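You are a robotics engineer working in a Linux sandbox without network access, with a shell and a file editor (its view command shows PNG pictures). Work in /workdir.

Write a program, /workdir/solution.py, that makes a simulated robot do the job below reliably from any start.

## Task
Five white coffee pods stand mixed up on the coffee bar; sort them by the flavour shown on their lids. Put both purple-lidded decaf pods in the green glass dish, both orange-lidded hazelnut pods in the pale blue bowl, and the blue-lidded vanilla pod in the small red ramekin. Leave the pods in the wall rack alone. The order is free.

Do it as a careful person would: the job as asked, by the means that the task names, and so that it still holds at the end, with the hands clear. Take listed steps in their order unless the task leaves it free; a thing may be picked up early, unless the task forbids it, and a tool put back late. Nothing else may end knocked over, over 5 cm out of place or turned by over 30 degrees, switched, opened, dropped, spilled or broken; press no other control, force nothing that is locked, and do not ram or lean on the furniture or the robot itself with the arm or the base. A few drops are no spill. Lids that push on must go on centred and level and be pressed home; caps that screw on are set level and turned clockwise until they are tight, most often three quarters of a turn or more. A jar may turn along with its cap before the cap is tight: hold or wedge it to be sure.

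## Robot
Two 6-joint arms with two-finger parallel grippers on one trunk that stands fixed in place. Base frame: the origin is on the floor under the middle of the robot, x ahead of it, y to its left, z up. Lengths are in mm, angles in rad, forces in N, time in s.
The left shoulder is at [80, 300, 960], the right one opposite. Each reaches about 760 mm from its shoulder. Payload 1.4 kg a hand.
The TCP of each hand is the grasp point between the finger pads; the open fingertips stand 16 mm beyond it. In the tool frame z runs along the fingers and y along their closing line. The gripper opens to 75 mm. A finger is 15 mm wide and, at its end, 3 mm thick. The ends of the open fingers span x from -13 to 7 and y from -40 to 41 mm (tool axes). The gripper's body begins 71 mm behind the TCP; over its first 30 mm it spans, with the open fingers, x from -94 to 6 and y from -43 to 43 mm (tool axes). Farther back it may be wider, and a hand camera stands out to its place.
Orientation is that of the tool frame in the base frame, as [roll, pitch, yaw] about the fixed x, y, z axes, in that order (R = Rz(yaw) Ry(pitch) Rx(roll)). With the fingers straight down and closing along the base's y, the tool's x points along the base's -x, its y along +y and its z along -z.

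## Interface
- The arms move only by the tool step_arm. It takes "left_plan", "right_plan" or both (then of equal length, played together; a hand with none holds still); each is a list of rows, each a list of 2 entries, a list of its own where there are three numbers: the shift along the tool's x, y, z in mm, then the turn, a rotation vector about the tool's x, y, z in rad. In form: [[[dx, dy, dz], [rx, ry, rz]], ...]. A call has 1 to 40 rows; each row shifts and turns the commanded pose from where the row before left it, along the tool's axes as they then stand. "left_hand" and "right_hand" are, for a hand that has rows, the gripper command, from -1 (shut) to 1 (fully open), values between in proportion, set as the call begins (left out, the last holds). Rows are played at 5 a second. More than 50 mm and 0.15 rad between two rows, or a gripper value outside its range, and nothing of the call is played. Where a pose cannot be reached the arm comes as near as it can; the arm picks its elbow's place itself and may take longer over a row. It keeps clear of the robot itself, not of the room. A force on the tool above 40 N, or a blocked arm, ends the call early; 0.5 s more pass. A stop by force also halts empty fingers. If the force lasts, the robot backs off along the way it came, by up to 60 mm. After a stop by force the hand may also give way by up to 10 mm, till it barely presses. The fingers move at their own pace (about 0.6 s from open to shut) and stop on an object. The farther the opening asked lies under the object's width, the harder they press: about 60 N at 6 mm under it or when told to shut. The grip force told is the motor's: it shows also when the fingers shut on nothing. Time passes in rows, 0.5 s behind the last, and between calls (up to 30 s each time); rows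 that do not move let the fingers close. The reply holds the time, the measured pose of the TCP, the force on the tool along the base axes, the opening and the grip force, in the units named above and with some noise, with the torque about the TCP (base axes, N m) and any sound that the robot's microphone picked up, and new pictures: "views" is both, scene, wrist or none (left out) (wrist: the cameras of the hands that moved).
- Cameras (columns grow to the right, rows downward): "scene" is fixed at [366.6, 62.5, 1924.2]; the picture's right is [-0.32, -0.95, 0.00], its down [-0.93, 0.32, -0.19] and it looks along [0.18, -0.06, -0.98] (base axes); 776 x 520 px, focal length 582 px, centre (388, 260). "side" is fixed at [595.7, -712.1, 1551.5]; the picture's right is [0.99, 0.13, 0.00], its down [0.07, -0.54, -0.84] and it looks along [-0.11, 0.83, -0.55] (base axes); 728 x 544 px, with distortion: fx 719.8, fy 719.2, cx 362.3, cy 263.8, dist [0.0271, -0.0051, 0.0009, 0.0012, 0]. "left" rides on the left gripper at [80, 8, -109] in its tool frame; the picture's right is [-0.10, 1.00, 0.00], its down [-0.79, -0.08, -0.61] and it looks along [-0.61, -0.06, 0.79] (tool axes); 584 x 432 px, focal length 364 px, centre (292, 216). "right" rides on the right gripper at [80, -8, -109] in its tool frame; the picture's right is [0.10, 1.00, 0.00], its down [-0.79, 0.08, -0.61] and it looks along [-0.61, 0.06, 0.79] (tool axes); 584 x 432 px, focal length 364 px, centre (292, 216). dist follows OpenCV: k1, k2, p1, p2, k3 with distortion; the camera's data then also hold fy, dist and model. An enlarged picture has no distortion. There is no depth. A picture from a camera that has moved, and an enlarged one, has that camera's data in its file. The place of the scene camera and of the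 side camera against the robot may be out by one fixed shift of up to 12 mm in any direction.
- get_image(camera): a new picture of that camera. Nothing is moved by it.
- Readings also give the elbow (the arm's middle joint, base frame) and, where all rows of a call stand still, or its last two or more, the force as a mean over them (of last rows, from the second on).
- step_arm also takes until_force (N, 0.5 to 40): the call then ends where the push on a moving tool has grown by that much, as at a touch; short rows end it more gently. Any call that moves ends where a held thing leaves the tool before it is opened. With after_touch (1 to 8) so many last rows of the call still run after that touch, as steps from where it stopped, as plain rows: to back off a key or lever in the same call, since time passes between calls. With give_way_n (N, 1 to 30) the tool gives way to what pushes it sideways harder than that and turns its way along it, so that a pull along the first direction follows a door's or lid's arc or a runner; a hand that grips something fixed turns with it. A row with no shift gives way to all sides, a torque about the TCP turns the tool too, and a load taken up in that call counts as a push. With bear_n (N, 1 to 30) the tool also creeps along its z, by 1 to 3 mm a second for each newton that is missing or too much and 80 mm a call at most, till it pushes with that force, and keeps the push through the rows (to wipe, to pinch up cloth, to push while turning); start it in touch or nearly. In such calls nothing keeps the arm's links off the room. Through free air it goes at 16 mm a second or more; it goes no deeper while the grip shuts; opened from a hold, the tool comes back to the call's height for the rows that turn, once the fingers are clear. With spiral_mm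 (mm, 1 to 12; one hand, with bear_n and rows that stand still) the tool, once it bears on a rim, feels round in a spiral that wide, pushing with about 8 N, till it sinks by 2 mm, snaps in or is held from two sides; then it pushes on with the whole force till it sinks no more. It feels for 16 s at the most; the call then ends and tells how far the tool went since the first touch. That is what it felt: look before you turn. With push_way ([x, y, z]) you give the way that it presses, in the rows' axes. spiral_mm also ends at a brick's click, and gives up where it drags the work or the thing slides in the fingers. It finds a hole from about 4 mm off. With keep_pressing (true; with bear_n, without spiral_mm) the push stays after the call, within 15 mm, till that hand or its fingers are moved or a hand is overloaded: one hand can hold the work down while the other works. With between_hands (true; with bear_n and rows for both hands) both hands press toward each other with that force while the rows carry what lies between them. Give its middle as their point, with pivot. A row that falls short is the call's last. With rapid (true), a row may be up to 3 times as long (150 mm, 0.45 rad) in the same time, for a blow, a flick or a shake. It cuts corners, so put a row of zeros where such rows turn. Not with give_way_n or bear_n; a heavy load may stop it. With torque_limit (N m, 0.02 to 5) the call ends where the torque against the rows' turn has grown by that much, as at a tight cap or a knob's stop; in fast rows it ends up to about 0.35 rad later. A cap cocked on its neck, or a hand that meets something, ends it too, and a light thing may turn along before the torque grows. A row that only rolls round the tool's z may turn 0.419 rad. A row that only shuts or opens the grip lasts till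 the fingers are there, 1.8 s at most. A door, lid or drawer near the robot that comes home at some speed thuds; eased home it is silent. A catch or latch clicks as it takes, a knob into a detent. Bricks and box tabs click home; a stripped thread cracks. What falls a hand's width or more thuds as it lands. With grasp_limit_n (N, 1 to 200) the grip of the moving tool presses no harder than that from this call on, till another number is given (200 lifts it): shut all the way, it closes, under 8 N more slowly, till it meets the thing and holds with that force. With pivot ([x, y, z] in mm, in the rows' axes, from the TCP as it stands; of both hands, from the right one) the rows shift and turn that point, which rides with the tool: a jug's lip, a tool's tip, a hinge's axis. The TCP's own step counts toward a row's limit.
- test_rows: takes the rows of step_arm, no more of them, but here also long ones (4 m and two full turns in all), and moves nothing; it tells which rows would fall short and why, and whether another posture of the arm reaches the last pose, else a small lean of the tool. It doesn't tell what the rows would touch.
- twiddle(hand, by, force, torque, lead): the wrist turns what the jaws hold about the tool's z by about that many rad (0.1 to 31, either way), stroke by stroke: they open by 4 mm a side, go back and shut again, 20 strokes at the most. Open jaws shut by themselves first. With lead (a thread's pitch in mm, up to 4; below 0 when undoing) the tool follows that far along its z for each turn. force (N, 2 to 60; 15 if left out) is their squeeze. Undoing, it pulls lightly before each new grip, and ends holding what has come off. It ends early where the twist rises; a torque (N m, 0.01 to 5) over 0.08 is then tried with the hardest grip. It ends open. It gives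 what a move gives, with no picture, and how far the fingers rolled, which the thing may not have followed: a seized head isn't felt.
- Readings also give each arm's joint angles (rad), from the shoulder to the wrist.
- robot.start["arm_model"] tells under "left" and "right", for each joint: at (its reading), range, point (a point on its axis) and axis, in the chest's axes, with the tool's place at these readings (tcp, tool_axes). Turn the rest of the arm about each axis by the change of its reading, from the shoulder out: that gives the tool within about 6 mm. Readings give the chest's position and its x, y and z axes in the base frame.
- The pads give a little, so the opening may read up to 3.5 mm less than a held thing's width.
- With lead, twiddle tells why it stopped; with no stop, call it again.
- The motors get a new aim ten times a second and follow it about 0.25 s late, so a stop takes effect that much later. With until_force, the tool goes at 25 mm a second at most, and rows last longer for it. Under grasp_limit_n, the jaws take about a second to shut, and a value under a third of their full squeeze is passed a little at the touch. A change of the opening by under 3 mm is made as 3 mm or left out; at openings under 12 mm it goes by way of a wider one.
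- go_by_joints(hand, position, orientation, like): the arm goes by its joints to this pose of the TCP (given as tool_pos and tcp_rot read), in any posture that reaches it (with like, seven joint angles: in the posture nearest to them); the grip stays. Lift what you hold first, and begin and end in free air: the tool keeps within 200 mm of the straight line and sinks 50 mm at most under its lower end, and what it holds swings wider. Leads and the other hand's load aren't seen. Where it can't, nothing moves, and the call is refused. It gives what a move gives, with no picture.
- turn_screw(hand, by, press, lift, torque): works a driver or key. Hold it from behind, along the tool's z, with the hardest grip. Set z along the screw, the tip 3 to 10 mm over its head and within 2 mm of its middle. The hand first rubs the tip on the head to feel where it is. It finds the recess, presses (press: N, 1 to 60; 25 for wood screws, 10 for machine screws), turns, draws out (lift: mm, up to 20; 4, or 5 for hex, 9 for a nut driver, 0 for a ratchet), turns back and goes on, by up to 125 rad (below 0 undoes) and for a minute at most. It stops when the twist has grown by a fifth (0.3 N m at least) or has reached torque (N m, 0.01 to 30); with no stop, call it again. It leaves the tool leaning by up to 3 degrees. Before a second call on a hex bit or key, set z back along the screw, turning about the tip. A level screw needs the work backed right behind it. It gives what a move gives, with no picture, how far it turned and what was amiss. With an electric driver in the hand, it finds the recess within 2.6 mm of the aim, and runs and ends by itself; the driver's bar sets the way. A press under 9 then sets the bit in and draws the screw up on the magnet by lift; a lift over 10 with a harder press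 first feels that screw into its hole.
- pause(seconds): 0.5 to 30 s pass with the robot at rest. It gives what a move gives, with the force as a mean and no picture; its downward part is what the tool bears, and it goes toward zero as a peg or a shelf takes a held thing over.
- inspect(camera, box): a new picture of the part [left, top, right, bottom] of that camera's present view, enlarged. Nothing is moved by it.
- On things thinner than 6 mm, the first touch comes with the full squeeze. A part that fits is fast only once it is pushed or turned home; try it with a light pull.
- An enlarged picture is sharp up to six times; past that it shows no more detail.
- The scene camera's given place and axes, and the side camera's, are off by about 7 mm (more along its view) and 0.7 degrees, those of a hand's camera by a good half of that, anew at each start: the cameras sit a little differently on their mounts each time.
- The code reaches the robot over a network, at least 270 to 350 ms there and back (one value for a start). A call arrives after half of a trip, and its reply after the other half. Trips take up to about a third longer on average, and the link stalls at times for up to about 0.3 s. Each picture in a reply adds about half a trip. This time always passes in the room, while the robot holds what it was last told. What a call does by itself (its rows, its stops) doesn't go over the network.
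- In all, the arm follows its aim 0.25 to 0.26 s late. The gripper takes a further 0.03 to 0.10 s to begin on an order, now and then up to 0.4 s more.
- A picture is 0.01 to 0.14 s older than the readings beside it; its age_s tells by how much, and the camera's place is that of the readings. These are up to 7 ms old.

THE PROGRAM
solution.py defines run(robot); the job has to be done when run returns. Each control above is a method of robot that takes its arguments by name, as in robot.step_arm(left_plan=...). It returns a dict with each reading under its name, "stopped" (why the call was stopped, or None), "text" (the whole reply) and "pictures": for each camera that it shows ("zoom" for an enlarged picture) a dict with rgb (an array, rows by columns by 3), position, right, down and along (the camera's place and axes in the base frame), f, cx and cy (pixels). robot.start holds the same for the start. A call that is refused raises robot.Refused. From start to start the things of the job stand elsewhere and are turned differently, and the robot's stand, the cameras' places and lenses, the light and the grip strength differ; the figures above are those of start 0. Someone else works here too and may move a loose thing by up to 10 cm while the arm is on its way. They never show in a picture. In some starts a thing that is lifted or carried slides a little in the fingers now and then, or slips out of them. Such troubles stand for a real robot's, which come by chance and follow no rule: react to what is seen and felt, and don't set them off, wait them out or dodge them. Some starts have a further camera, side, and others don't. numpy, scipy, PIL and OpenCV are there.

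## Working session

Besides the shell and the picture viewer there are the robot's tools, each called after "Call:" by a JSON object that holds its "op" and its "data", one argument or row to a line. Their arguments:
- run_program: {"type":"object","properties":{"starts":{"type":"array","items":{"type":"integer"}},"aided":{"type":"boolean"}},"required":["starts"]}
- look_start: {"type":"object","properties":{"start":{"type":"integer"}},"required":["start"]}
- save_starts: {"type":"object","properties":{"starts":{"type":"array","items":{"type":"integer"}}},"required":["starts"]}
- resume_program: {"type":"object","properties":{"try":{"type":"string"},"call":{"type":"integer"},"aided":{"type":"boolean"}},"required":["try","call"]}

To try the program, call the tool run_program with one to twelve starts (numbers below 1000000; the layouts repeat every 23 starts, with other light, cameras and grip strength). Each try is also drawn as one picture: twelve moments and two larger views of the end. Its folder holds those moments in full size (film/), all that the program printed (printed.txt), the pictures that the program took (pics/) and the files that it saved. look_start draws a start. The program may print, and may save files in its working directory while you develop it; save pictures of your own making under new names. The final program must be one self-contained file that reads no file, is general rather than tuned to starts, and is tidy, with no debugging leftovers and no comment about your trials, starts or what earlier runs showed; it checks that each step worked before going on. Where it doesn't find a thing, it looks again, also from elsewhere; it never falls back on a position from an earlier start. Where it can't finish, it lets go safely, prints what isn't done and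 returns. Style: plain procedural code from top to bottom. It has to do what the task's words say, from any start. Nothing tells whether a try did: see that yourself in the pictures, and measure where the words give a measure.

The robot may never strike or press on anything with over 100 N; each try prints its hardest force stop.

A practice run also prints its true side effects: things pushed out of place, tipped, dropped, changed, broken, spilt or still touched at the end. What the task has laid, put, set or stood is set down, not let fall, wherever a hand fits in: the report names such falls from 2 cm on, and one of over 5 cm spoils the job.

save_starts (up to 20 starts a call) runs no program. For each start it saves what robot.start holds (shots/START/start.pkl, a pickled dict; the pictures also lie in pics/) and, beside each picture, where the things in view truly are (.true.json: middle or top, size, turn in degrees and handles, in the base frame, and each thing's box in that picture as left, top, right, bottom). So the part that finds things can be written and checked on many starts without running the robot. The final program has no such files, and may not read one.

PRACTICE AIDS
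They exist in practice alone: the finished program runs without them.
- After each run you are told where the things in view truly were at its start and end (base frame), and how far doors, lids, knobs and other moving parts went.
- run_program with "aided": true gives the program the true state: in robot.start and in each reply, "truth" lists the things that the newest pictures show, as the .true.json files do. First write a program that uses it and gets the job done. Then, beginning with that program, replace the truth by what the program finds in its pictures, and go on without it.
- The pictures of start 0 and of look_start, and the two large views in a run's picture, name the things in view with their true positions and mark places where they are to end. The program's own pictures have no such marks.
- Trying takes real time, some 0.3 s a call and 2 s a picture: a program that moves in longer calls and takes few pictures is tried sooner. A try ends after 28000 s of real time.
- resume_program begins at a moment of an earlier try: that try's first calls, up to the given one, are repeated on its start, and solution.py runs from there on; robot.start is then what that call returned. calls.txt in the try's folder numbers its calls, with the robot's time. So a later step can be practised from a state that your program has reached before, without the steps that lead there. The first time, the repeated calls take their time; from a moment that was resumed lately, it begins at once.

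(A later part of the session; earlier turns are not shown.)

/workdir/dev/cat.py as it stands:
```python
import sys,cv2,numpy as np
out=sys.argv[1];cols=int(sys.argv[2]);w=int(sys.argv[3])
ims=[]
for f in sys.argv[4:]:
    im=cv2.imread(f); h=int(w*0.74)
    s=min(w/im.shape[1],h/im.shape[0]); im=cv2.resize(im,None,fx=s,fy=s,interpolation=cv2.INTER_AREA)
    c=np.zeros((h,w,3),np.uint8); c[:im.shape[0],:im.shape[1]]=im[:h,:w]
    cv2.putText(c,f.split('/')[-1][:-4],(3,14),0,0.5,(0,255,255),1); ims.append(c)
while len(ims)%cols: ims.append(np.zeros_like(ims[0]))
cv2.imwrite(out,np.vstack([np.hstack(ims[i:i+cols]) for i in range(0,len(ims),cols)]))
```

Call:
{"op": "run_program", "data": {
  "starts": [0,2,6,8],
  "aided": true
}}

```text
start 0: the program ran to its end; ended at 74 s after 36 calls; force stops 0; side effects: none; picture: runs/004_start0/film.png
truly, at the start (base frame, mm): coffee pod middle [554.0, -59.0, 947.0], turned 108.0 degrees; candy dish middle [660.0, -215.0, 958.0], turned -90.0 degrees; coffee pod middle [540.0, -140.0, 947.0], turned -90.0 degrees; coffee pod middle [546.0, 122.0, 947.0], turned -97.0 degrees; cereal bowl middle [729.0, 202.0, 950.0], turned 125.0 degrees; coffee pod middle [564.0, 270.0, 947.0], turned -65.0 degrees; coffee pod middle [537.0, 32.0, 947.0], turned 14.0 degrees; ramekin middle [700.0, 4.0, 948.0], turned -93.0 degrees; creamer cup middle [653.0, -369.0, 945.0], turned -90.0 degrees; creamer cup middle [659.0, -409.0, 945.0], turned -50.0 degrees; creamer cup middle [664.0, -447.0, 945.0], turned -10.0 degrees; sachet basket middle [690.0, -400.0, 1040.0], turned -82.0 degrees; sweetener pack middle [692.0, -400.0, 998.0], turned -82.0 degrees; sweetener pack middle [709.0, -400.0, 1002.0],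 turned -82.0 degrees; sweetener pack middle [725.0, -400.0, 1006.0], turned -82.0 degrees; tall mug middle [614.0, -570.0, 1024.0], turned -94.0 degrees
truly, at the end (base frame, mm): coffee pod middle [554.0, -59.0, 947.0], turned 108.0 degrees; candy dish middle [660.0, -215.0, 958.0], turned -90.0 degrees; coffee pod middle [540.0, -140.0, 947.0], turned -90.0 degrees; coffee pod middle [546.0, 122.0, 947.0], turned -97.0 degrees; cereal bowl middle [729.0, 202.0, 950.0], turned 125.0 degrees; coffee pod middle [564.0, 270.0, 947.0], turned -65.0 degrees; coffee pod middle [537.0, 32.0, 947.0], turned 14.0 degrees; ramekin middle [700.0, 4.0, 948.0], turned -93.0 degrees; brew key middle [554.0, -553.0, 1159.0], slid to -0.0 (shut 0.0, open 2.0); brewer lid middle [618.0, -590.0, 1228.0], turned to -0.0 degrees (shut 0.0, open 88.0); tall mug middle [614.0, -570.0, 1024.0], turned -94.0 degrees; creamer cup middle [653.0, -369.0, 945.0], turned -90.0 degrees; creamer cup middle [659.0, -409.0, 945.0], turned -50.0 degrees; creamer cup middle [664.0, -447.0, 945.0], turned -10.0 degrees; sweetener pack middle [692.0, -400.0, 998.0], turned -82.0 degrees; cup size dial middle [561.0, -683.0, 955.0], turned to 0.0 degrees (shut 0.0, open 120.0)
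truly, parts that move: brew key slides from 0 (shut) to 2 (open) mm: -0 at the start, -0 to -0 on the way, -0 at the end; brewer lid turns from 0 (shut) to 88 (open) degrees: -0 at the start, -0 to -0 on the way, -0 at the end; cup size dial turns from 0 (shut) to 120 (open) degrees: 0 at the start, 0 to 0 on the way, 0 at the end
 0.94] 0.922 False
left [ 600.  100. 1070.] err [-4.  -1.   2.9] [ 0.13  0.18 -0.5 ] None [3.8, -2.9, 1.9] [498.76   0.83] 0.845 False
left [ 430.  200. 1090.] err [ 1.7 -0.9 -3.7] [-0.13  0.13  0.13] None [2.4, 0.0, 2.3] [479.71   1.43] 1.408 False
left [ 430.  200. 1090.] err [ 0.3  0.7 -3.2] [-0.03  0.6  -0.1 ] None [0.3, 0.5, 0.1] [475.67   1.37] 1.372 False
left [ 450.  150. 1100.] err [ 9.1 -1.2  1.3] [-0.83 -2.12  0.37] None [-0.8, 0.2, -2.7] [504.97   1.52] 1.464 False
left [ 300.  400. 1150.] err [-1.  -1.5 -0.9] [ 0.1   0.68 -0.07] None [2.2, -0.6, 4.4] [404.32   1.18] 1.183 False
right [ 400. -250. 1100.] err [-2.3 -1.5  0.8] [ 0.01 -0.3  -0.6 ] None [-7.6, -1.3, -7.1] [469.17   1.46] 1.447 False
right [ 450. -150. 1100.] err [-2.2 -0.8  2.6] [ 0.25 -0.13  0.57] None [-7.8, -2.8, -8.4] [504.97   1.52] 1.518 False
right [ 400. -150. 1090.] err [ 1.  -0.3 -1.2] [-0.21  0.34 -0.59] None [4.2, 1.1, 2.7] [467.45   1.36] 1.36 False
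right [ 480. -100. 1070.] err [-3.1 -2.6  1.8] [0.14 0.31 0.31] None [2.8, 0.3, 1.2] [477.83   1.09] 1.098 False
right [ 460.  -60. 1040.] err [ 0.6 -0.5 -2.1] [-0.03  0.34  0.33] None [6.7, 3.2, 3.2] [416.67   0.64] 0.639 False
right [ 400. -100. 1020.] err [-0.4  0.3 -0.9] [-0.13  0.32  0.12] None [4.1, 2.2, 1.8] [3.0951e+02 2.7000e-01] 0.272 False
right [ 420. -150. 1000.] err [-1.4  0.7 -0.1] [-0.15  0.46 -0.04] None [5.3, 3.2, 2.2] [ 2.4894e+02 -9.0000e-02] -0.08 False
right [ 440.  -50. 1010.] err [-1.9 -1.1  0.6] [ 0.08 -0.38  0.46] None [-4.1, -4.5, -2.8] [3.3051e+02 1.0000e-01] 0.084 False
right [ 500. -100. 1060.] err [-2.9 -0.6  1.6] [-0.21 -0.41  0.14] None [-7.3, -4.3, -4.3] [470.61   0.97] 0.963 False
right [ 520. -200. 1070.] err [-0.9  0.2  1.9] [-0.01 -0.61 -0.54] None [-9.3, -0.5, -6.7] [468.27   1.  ] 0.979 False
right [ 560.  -50. 1060.] err [-1.8 -0.5  3.4] [ 0.08 -0.19  0.44] None [-9.7, -5.3, -6.4] [500.68   0.94] 0.942 False
right [ 600. -100. 1070.] err [-3.1  0.5 -2.9] [-0.26  0.86  0.35] None [-4.3, -1.1, -2.8] [498.76   0.83] 0.846 False
right [ 430. -200. 1090.] err [ 2.7  1.7 -1.5] [ 0.15 -0.3  -0.14] None [6.8, 1.8, 4.6] [479.71   1.43] 1.408 False
right [ 430. -200. 1090.] err [ 0.7 -0.2 -2.3] [-0.    0.36  0.2 ] None [2.2, 0.1, 0.3] [475.67   1.37] 1.372 False
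right [ 450. -150. 1100.] err [-2.4 -2.   3. ] [ 0.05 -0.08 -0.42] None [-8.4, -2.4, -8.1] [504.97   1.52] 1.522 False
right [ 300. -400. 1150.] err [-1.1 -0.9  0.2] [ 0.17  0.45 -0.52] None [2.5, 0.7, 2.0] [404.32   1.18] 1.183 False

start 2: the program ran to its end; ended at 74 s after 36 calls; force stops 0; side effects: none; picture: runs/004_start2/film.png
truly, at the start (base frame, mm): coffee pod middle [460.0, 41.0, 947.0], turned -5.0 degrees; candy dish middle [610.0, -165.0, 958.0], turned -90.0 degrees; coffee pod middle [479.0, -157.0, 947.0], turned -44.0 degrees; coffee pod middle [634.0, 138.0, 947.0], turned -116.0 degrees; cereal bowl middle [638.0, 315.0, 950.0], turned -72.0 degrees; coffee pod middle [479.0, 298.0, 947.0], turned -172.0 degrees; coffee pod middle [524.0, 161.0, 947.0], turned 162.0 degrees; ramekin middle [665.0, -4.0, 948.0], turned 64.0 degrees; creamer cup middle [603.0, -319.0, 945.0], turned -90.0 degrees; creamer cup middle [609.0, -359.0, 945.0], turned -50.0 degrees; creamer cup middle [614.0, -397.0, 945.0], turned -10.0 degrees; sachet basket middle [640.0, -350.0, 1040.0], turned -82.0 degrees; sweetener pack middle [642.0, -350.0, 998.0], turned -82.0 degrees; tall mug middle [564.0, -520.0, 1024.0], turned -94.0 degrees; sweetener pack middle [659.0, -350.0, 1002.0], turned -82.0 degrees; sweetener pack middle [675.0, -350.0, 1006.0], turned -82.0 degrees
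truly, at the end (base frame, mm): coffee pod middle [460.0, 41.0, 947.0], turned -5.0 degrees; candy dish middle [613.0, -135.0, 958.0], turned -90.0 degrees; coffee pod middle [479.0, -157.0, 947.0], turned -44.0 degrees; coffee pod middle [634.0, 138.0, 947.0], turned -116.0 degrees; cereal bowl middle [638.0, 315.0, 950.0], turned -72.0 degrees; coffee pod middle [479.0, 298.0, 947.0], turned -172.0 degrees; coffee pod middle [524.0, 161.0, 947.0], turned 162.0 degrees; ramekin middle [665.0, -4.0, 948.0], turned 64.0 degrees; brew key middle [504.0, -503.0, 1159.0], slid to -0.0 (shut 0.0, open 2.0); brewer lid middle [568.0, -540.0, 1228.0], turned to -0.0 degrees (shut 0.0, open 88.0); tall mug middle [564.0, -520.0, 1024.0], turned -94.0 degrees; cup size dial middle [511.0, -633.0, 955.0], turned to 0.0 degrees (shut 0.0, open 120.0); creamer cup middle [609.0, -359.0, 945.0], turned -50.0 degrees; creamer cup middle [603.0, -319.0, 945.0], turned -90.0 degrees; creamer cup middle [614.0, -397.0, 945.0], turned -10.0 degrees; sweetener pack middle [642.0, -350.0, 998.0], turned -82.0 degrees
truly, parts that move: brew key slides from 0 (shut) to 2 (open) mm: -0 at the start, -0 to -0 on the way, -0 at the end; brewer lid turns from 0 (shut) to 88 (open) degrees: -0 at the start, -0 to -0 on the way, -0 at the end; cup size dial turns from 0 (shut) to 120 (open) degrees: 0 at the start, 0 to 0 on the way, 0 at the end
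.13   0.79] 0.808 False
left [ 550.  100. 1070.] err [-0.7 -1.8 -5.7] [ 0.47  0.78 -0.31] None [8.5, -4.2, 5.2] [462.28   0.69] 0.695 False
left [ 430.  200. 1090.] err [ 1.9 -2.5 -2.8] [0.29 0.38 0.32] None [6.4, -2.8, 4.4] [479.71   1.43] 1.422 False
left [ 430.  200. 1090.] err [ 1.8  0.4 -2.9] [-0.31  0.33  0.06] None [1.2, 0.5, -0.5] [475.67   1.37] 1.368 False
left [ 400.  150. 1100.] err [ 2.1  0.7 -4. ] [0.6  0.38 0.69] None [6.1, -2.3, 5.1] [475.48   1.4 ] 1.395 False
left [ 300.  400. 1150.] err [-2.7 -0.3  0.3] [-0.06  0.62  0.06] None [0.9, -2.9, -1.0] [404.32   1.18] 1.19 False
right [ 400. -250. 1100.] err [-0.7 -3.6  0.1] [ 0.05 -0.05 -0.79] None [-6.6, -1.9, -7.0] [469.17   1.46] 1.447 False
right [ 400. -150. 1100.] err [-3.9 -2.7 -1.9] [0.05 0.48 0.4 ] None [-4.4, -3.6, -5.3] [475.48   1.4 ] 1.393 False
right [ 400. -150. 1090.] err [-0.6  1.7 -2. ] [-0.24  0.23 -0.24] None [3.3, 2.0, 3.0] [467.45   1.36] 1.353 False
right [ 430. -100. 1070.] err [-0.8 -0.8 -2.4] [-0.31  0.54  0.28] None [5.2, 1.2, 3.9] [446.91   1.02] 1.026 False
right [ 410.  -60. 1040.] err [ 0.3 -2.3 -1. ] [-0.23  0.36 -0.13] None [5.4, 2.4, 3.7] [386.69   0.62] 0.621 False
right [ 400. -100. 1020.] err [ 0.8  0.6 -0.9] [-0.1   0.27  0.24] None [3.3, 3.0, 2.6] [3.0951e+02 2.7000e-01] 0.272 False
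right [ 420. -150. 1000.] err [-1.6  1.5 -1.5] [-0.29  0.34  0.21] None [4.7, 1.0, 3.0] [ 2.4894e+02 -9.0000e-02] -0.093 False
right [ 390.  -50. 1010.] err [-1.3 -0.1  0.2] [ 0.23 -0.45  0.25] None [-2.2, -3.6, -2.0] [3.0044e+02 1.1000e-01] 0.093 False
right [ 450. -100. 1060.] err [-2.5 -0.9  0.6] [-0.2  -0.36  0.24] None [-7.3, -3.6, -6.2] [438.37   0.91] 0.897 False
right [ 470. -200. 1070.] err [-1.8  1.5  3.2] [ 0.16 -0.37 -0.16] None [-5.9, 0.6, -4.6] [434.71   0.94] 0.932 False
right [ 510.  -50. 1060.] err [-5.  -3.   0.2] [-0.19  0.31  0.24] None [-8.0, -6.0, -5.6] [466.13   0.79] 0.796 False
right [ 550. -100. 1070.] err [-2.9 -1.5 -3.2] [-0.29  0.54  0.34] None [-3.8, -0.7, -2.6] [462.28   0.69] 0.689 False
right [ 430. -200. 1090.] err [ 1.6  0.9 -3.4] [-0.13  0.29 -0.  ] None [-4.8, 0.4, -5.9] [479.71   1.43] 1.415 False
right [ 430. -200. 1090.] err [ 1.1 -0.7 -2.2] [-0.06  0.3   0.28] None [4.0, 0.9, 2.8] [475.67   1.37] 1.37 False
right [ 400. -150. 1100.] err [ 3.2 -1.5 -4.1] [-0.1   0.29 -0.5 ] None [1.9, -0.3, 1.0] [475.48   1.4 ] 1.386 False
right [ 300. -400. 1150.] err [-0.6  1.3  0.3] [-0.02  0.34 -0.13] None [2.2, 0.3, 5.0] [404.32   1.18] 1.182 False

start 6: the program ran to its end; ended at 74 s after 36 calls; force stops 0; side effects: none; picture: runs/004_start6/film.png
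truly, at the start (base frame, mm): coffee pod middle [620.0, -30.0, 947.0], turned -90.0 degrees; candy dish middle [660.0, -165.0, 958.0], turned -90.0 degrees; coffee pod middle [516.0, -88.0, 947.0], turned -30.0 degrees; coffee pod middle [561.0, 161.0, 947.0], turned -176.0 degrees; cereal bowl middle [714.0, 231.0, 950.0], turned 22.0 degrees; coffee pod middle [535.0, 287.0, 947.0], turned 136.0 degrees; coffee pod middle [567.0, 38.0, 947.0], turned 169.0 degrees; ramekin middle [716.0, 38.0, 948.0], turned 94.0 degrees; creamer cup middle [653.0, -319.0, 945.0], turned -90.0 degrees; creamer cup middle [659.0, -359.0, 945.0], turned -50.0 degrees; sachet basket middle [690.0, -350.0, 1040.0], turned -82.0 degrees; sweetener pack middle [692.0, -350.0, 998.0], turned -82.0 degrees; sweetener pack middle [709.0, -350.0, 1002.0], turned -82.0 degrees; sweetener pack middle [725.0, -350.0, 1006.0], turned -82.0 degrees; mug cupboard right door middle [519.0, 385.0, 492.0], turned to 0.0 degrees (shut 0.0, open 105.0); left coffee cupboard door middle [519.0, -140.0, 492.0], turned to 0.0 degrees (shut 0.0, open 105.0)
truly, at the end (base frame, mm): coffee pod middle [620.0, -30.0, 947.0], turned -90.0 degrees; candy dish middle [660.0, -165.0, 958.0], turned -90.0 degrees; coffee pod middle [516.0, -88.0, 947.0], turned -30.0 degrees; coffee pod middle [561.0, 161.0, 947.0], turned -176.0 degrees; cereal bowl middle [714.0, 231.0, 950.0], turned 22.0 degrees; coffee pod middle [535.0, 287.0, 947.0], turned 136.0 degrees; coffee pod middle [567.0, 38.0, 947.0], turned 169.0 degrees; ramekin middle [716.0, 38.0, 948.0], turned 94.0 degrees; brew key middle [554.0, -503.0, 1159.0], slid to -0.0 (shut 0.0, open 2.0); brewer lid middle [618.0, -540.0, 1228.0], turned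 to -0.0 degrees (shut 0.0, open 88.0); tall mug middle [614.0, -520.0, 1024.0], turned -94.0 degrees; cup size dial middle [561.0, -633.0, 955.0], turned to 0.0 degrees (shut 0.0, open 120.0); creamer cup middle [659.0, -359.0, 945.0], turned -50.0 degrees; creamer cup middle [653.0, -319.0, 945.0], turned -90.0 degrees; sweetener pack middle [692.0, -350.0, 998.0], turned -82.0 degrees; sachet basket middle [690.0, -350.0, 1040.0], turned -82.0 degrees
truly, parts that move: mug cupboard right door turns from 0 (shut) to 105 (open) degrees: 0 at the start, 0 to 0 on the way, 0 at the end; left coffee cupboard door turns from 0 (shut) to 105 (open) degrees: 0 at the start, 0 to 0 on the way, 0 at the end; brew key slides from 0 (shut) to 2 (open) mm: -0 at the start, -0 to -0 on the way, -0 at the end; brewer lid turns from 0 (shut) to 88 (open) degrees: -0 at the start, -0 to -0 on the way, -0 at the end; cup size dial turns from 0 (shut) to 120 (open) degrees: 0 at the start, 0 to 0 on the way, 0 at the end
   0.94] 0.932 False
left [ 600.  100. 1070.] err [-2.6 -1.5 -3.8] [ 0.17  0.83 -0.55] None [-7.0, 2.6, -4.4] [498.76   0.83] 0.84 False
left [ 430.  200. 1090.] err [-1.3 -0.7 -1.3] [0.21 0.38 0.17] None [-5.8, 0.0, -5.6] [479.71   1.43] 1.424 False
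left [ 430.  200. 1090.] err [-1.1  0.2 -2.2] [-0.29  0.56 -0.11] None [5.1, 0.0, 5.0] [475.67   1.37] 1.37 False
left [ 450.  150. 1100.] err [14.3 -2.9  4. ] [-1.45 -3.6   0.62] None [-1.5, 0.8, -5.7] [504.97   1.52] 1.438 False
left [ 300.  400. 1150.] err [-1.8  0.7  0.5] [ 0.09  0.37 -0.07] None [1.3, 0.0, 3.3] [404.32   1.18] 1.183 False
right [ 400. -250. 1100.] err [ 0.1 -1.1 -0.8] [ 0.23 -0.11 -0.78] None [-3.7, -1.2, -4.8] [469.17   1.46] 1.443 False
right [ 450. -150. 1100.] err [-0.1 -1.4  2.2] [ 0.31 -0.29  0.17] None [-8.6, -4.1, -8.6] [504.97   1.52] 1.513 False
right [ 400. -150. 1090.] err [ 1.  -1.4 -3.3] [-0.41  0.86 -0.66] None [0.0, -0.4, -1.8] [467.45   1.36] 1.365 False
right [ 480. -100. 1070.] err [-2.5 -1.8 -0.6] [ 0.11  0.49 -0.06] None [1.1, 0.5, 1.4] [477.83   1.09] 1.093 False
right [ 460.  -60. 1040.] err [ 0.3 -1.  -1.4] [-0.2   0.71 -0.26] None [5.1, 3.4, 3.3] [416.67   0.64] 0.653 False
right [ 400. -100. 1020.] err [ 1.   0.5 -1.3] [-0.24  0.65 -0.07] None [4.7, 2.6, 3.2] [3.0951e+02 2.7000e-01] 0.281 False
right [ 420. -150. 1000.] err [-1.1  1.6 -1.8] [-0.15  0.59  0.17] None [3.5, 1.6, 0.2] [ 2.4894e+02 -9.0000e-02] -0.087 False
right [ 440.  -50. 1010.] err [-1.1 -2.5  0.7] [0.2  0.08 0.35] None [-4.7, -4.3, -1.9] [3.3051e+02 1.0000e-01] 0.096 False
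right [ 500. -100. 1060.] err [-0.9  1.   3.3] [-0.19 -0.64  0.25] None [-6.8, -2.8, -5.5] [470.61   0.97] 0.969 False
right [ 520. -200. 1070.] err [-1.9  1.   2.1] [ 0.18 -0.15 -0.49] None [-8.9, -1.0, -6.1] [468.27   1.  ] 0.991 False
right [ 560.  -50. 1060.] err [-1.3 -1.3  4.6] [ 0.28 -0.41  0.06] None [0.7, -0.5, -0.3] [500.68   0.94] 0.934 False
right [ 600. -100. 1070.] err [-3.1  0.9 -1.9] [-0.26  0.74  0.41] None [-7.1, -2.2, -4.4] [498.76   0.83] 0.845 False
right [ 430. -200. 1090.] err [ 2.1  1.  -2.1] [ 0.17  0.25 -0.08] None [8.9, 2.8, 7.3] [479.71   1.43] 1.421 False
right [ 430. -200. 1090.] err [-0.8 -0.4 -1.4] [0.25 0.44 0.03] None [3.5, -0.9, 2.8] [475.67   1.37] 1.372 False
right [ 450. -150. 1100.] err [ 0.1 -2.2  2. ] [ 0.06 -0.39 -0.87] None [-7.3, -3.7, -6.9] [504.97   1.52] 1.511 False
right [ 300. -400. 1150.] err [-0.1  1.5 -0.5] [ 0.09  0.61 -0.13] None [2.4, 1.3, 2.1] [404.32   1.18] 1.183 False

start 8: the program ran to its end; ended at 74 s after 36 calls; force stops 0; side effects: none; picture: runs/004_start8/film.png
truly, at the start (base frame, mm): coffee pod middle [559.0, -19.0, 947.0], turned -104.0 degrees; candy dish middle [610.0, -165.0, 958.0], turned -90.0 degrees; coffee pod middle [481.0, -78.0, 947.0], turned 77.0 degrees; coffee pod middle [507.0, 213.0, 947.0], turned 74.0 degrees; cereal bowl middle [675.0, 236.0, 950.0], turned 96.0 degrees; coffee pod middle [546.0, 392.0, 947.0], turned -82.0 degrees; coffee pod middle [511.0, 67.0, 947.0], turned 176.0 degrees; ramekin middle [666.0, 5.0, 948.0], turned -126.0 degrees; creamer cup middle [603.0, -319.0, 945.0], turned -90.0 degrees; creamer cup middle [609.0, -359.0, 945.0], turned -50.0 degrees; creamer cup middle [614.0, -397.0, 945.0], turned -10.0 degrees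; sachet basket middle [640.0, -350.0, 1040.0], turned -82.0 degrees; sweetener pack middle [642.0, -350.0, 998.0], turned -82.0 degrees; tall mug middle [564.0, -520.0, 1024.0], turned -94.0 degrees; sweetener pack middle [659.0, -350.0, 1002.0], turned -82.0 degrees; sweetener pack middle [675.0, -350.0, 1006.0], turned -82.0 degrees
truly, at the end (base frame, mm): coffee pod middle [559.0, -19.0, 947.0], turned -104.0 degrees; candy dish middle [610.0, -165.0, 958.0], turned -90.0 degrees; coffee pod middle [481.0, -78.0, 947.0], turned 77.0 degrees; coffee pod middle [507.0, 213.0, 947.0], turned 74.0 degrees; cereal bowl middle [675.0, 236.0, 950.0], turned 96.0 degrees; coffee pod middle [546.0, 392.0, 947.0], turned -82.0 degrees; coffee pod middle [511.0, 67.0, 947.0], turned 176.0 degrees; ramekin middle [666.0, 5.0, 948.0], turned -126.0 degrees; brew key middle [504.0, -503.0, 1159.0], slid to -0.0 (shut 0.0, open 2.0); brewer lid middle [568.0, -540.0, 1228.0], turned to -0.0 degrees (shut 0.0, open 88.0); tall mug middle [564.0, -520.0, 1024.0], turned -94.0 degrees; cup size dial middle [511.0, -633.0, 955.0], turned to 0.0 degrees (shut 0.0, open 120.0); creamer cup middle [609.0, -359.0, 945.0], turned -50.0 degrees; creamer cup middle [614.0, -397.0, 945.0], turned -10.0 degrees; creamer cup middle [603.0, -319.0, 945.0], turned -90.0 degrees; sweetener pack middle [642.0, -350.0, 998.0], turned -82.0 degrees
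truly, parts that move: brew key slides from 0 (shut) to 2 (open) mm: -0 at the start, -0 to -0 on the way, -0 at the end; brewer lid turns from 0 (shut) to 88 (open) degrees: -0 at the start, -0 to -0 on the way, -0 at the end; cup size dial turns from 0 (shut) to 120 (open) degrees: 0 at the start, 0 to 0 on the way, 0 at the end
3] [466.13   0.79] 0.799 False
left [ 550.  100. 1070.] err [-2.5 -2.9 -1.2] [ 0.4   0.62 -0.53] None [-3.6, -0.1, -1.2] [462.28   0.69] 0.702 False
left [ 430.  200. 1090.] err [ 1.9 -1.3 -5.7] [0.31 0.66 0.01] None [2.3, -2.7, 0.9] [479.71   1.43] 1.412 False
left [ 430.  200. 1090.] err [ 0.7 -0.3 -3. ] [ 0.14  0.58 -0.14] None [0.5, 0.6, -1.2] [475.67   1.37] 1.374 False
left [ 400.  150. 1100.] err [ 2.4  1.9 -2.7] [0.34 0.06 0.64] None [-3.2, -0.3, -3.2] [475.48   1.4 ] 1.389 False
left [ 300.  400. 1150.] err [-1.5 -0.8 -1.7] [0.2  0.42 0.34] None [1.6, -1.7, 2.1] [404.32   1.18] 1.175 False
right [ 400. -250. 1100.] err [-1.6 -2.5 -0.7] [-0.23 -0.26 -0.69] None [-6.9, -1.4, -6.7] [469.17   1.46] 1.442 False
right [ 400. -150. 1100.] err [-3.5 -2.9 -2.3] [-0.05  0.31 -0.07] None [-6.9, -4.3, -7.4] [475.48   1.4 ] 1.388 False
right [ 400. -150. 1090.] err [-1.5  0.  -1.8] [-0.44  0.12  0.  ] None [-5.4, -0.8, -5.6] [467.45   1.36] 1.353 False
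right [ 430. -100. 1070.] err [-0.3 -0.4 -0.1] [-0.04  0.43  0.29] None [0.7, -0.9, -0.7] [446.91   1.02] 1.03 False
right [ 410.  -60. 1040.] err [ 2.2  0.2 -2.5] [-0.22  0.43 -0.14] None [6.6, 2.4, 3.9] [386.69   0.62] 0.62 False
right [ 400. -100. 1020.] err [ 2.3  2.2 -0.5] [0.1  0.19 0.2 ] None [5.4, 3.5, 2.4] [3.0951e+02 2.7000e-01] 0.267 False
right [ 420. -150. 1000.] err [ 2.5  1.4 -2.4] [0.03 0.41 0.1 ] None [3.1, 3.2, 2.1] [ 2.4894e+02 -9.0000e-02] -0.099 False
right [ 390.  -50. 1010.] err [ 0.3 -0.4 -1.8] [ 0.18 -0.16  0.24] None [-3.8, -5.7, -3.8] [3.0044e+02 1.1000e-01] 0.093 False
right [ 450. -100. 1060.] err [-2.   1.5  2.2] [-0.15 -0.42  0.51] None [-6.8, -5.7, -5.5] [438.37   0.91] 0.902 False
right [ 470. -200. 1070.] err [ 0.2  1.1 -5.1] [-0.08  0.09 -0.11] None [-2.2, 0.4, -2.0] [434.71   0.94] 0.915 False
right [ 510.  -50. 1060.] err [-3.1 -4.2 -0.8] [-0.12  0.16  0.35] None [-3.0, -2.7, -0.9] [466.13   0.79] 0.785 False
right [ 550. -100. 1070.] err [-2.2  1.6  1.3] [-0.2   0.14  0.53] None [3.1, 2.7, 3.0] [462.28   0.69] 0.696 False
right [ 430. -200. 1090.] err [ 1.3  2.3 -1.8] [-0.34  0.11 -0.13] None [5.7, 3.4, 4.0] [479.71   1.43] 1.419 False
right [ 430. -200. 1090.] err [ 0.6 -0.5 -2.7] [0.   0.31 0.31] None [-4.3, -3.6, -6.3] [475.67   1.37] 1.367 False
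right [ 400. -150. 1100.] err [ 1.6  0.  -4. ] [-0.09  0.42 -0.7 ] None [2.2, 0.9, 1.0] [475.48   1.4 ] 1.389 False
right [ 300. -400. 1150.] err [0.6 0.6 0.8] [-0.05  0.36 -0.  ] None [2.0, -0.5, 2.7] [404.32   1.18] 1.18 False
```

```bash
cd /workdir
cd runs/004_start6/pics; python3 /workdir/dev/cat.py /workdir/dev/a.png 4 480 $(ls *_left.png | sed -n '4p;7p;8p;9p;10p;11p') $(ls *_right.png | sed -n '4p;6p;7p;8p;11p;13p')
```

```text
(no output)
```

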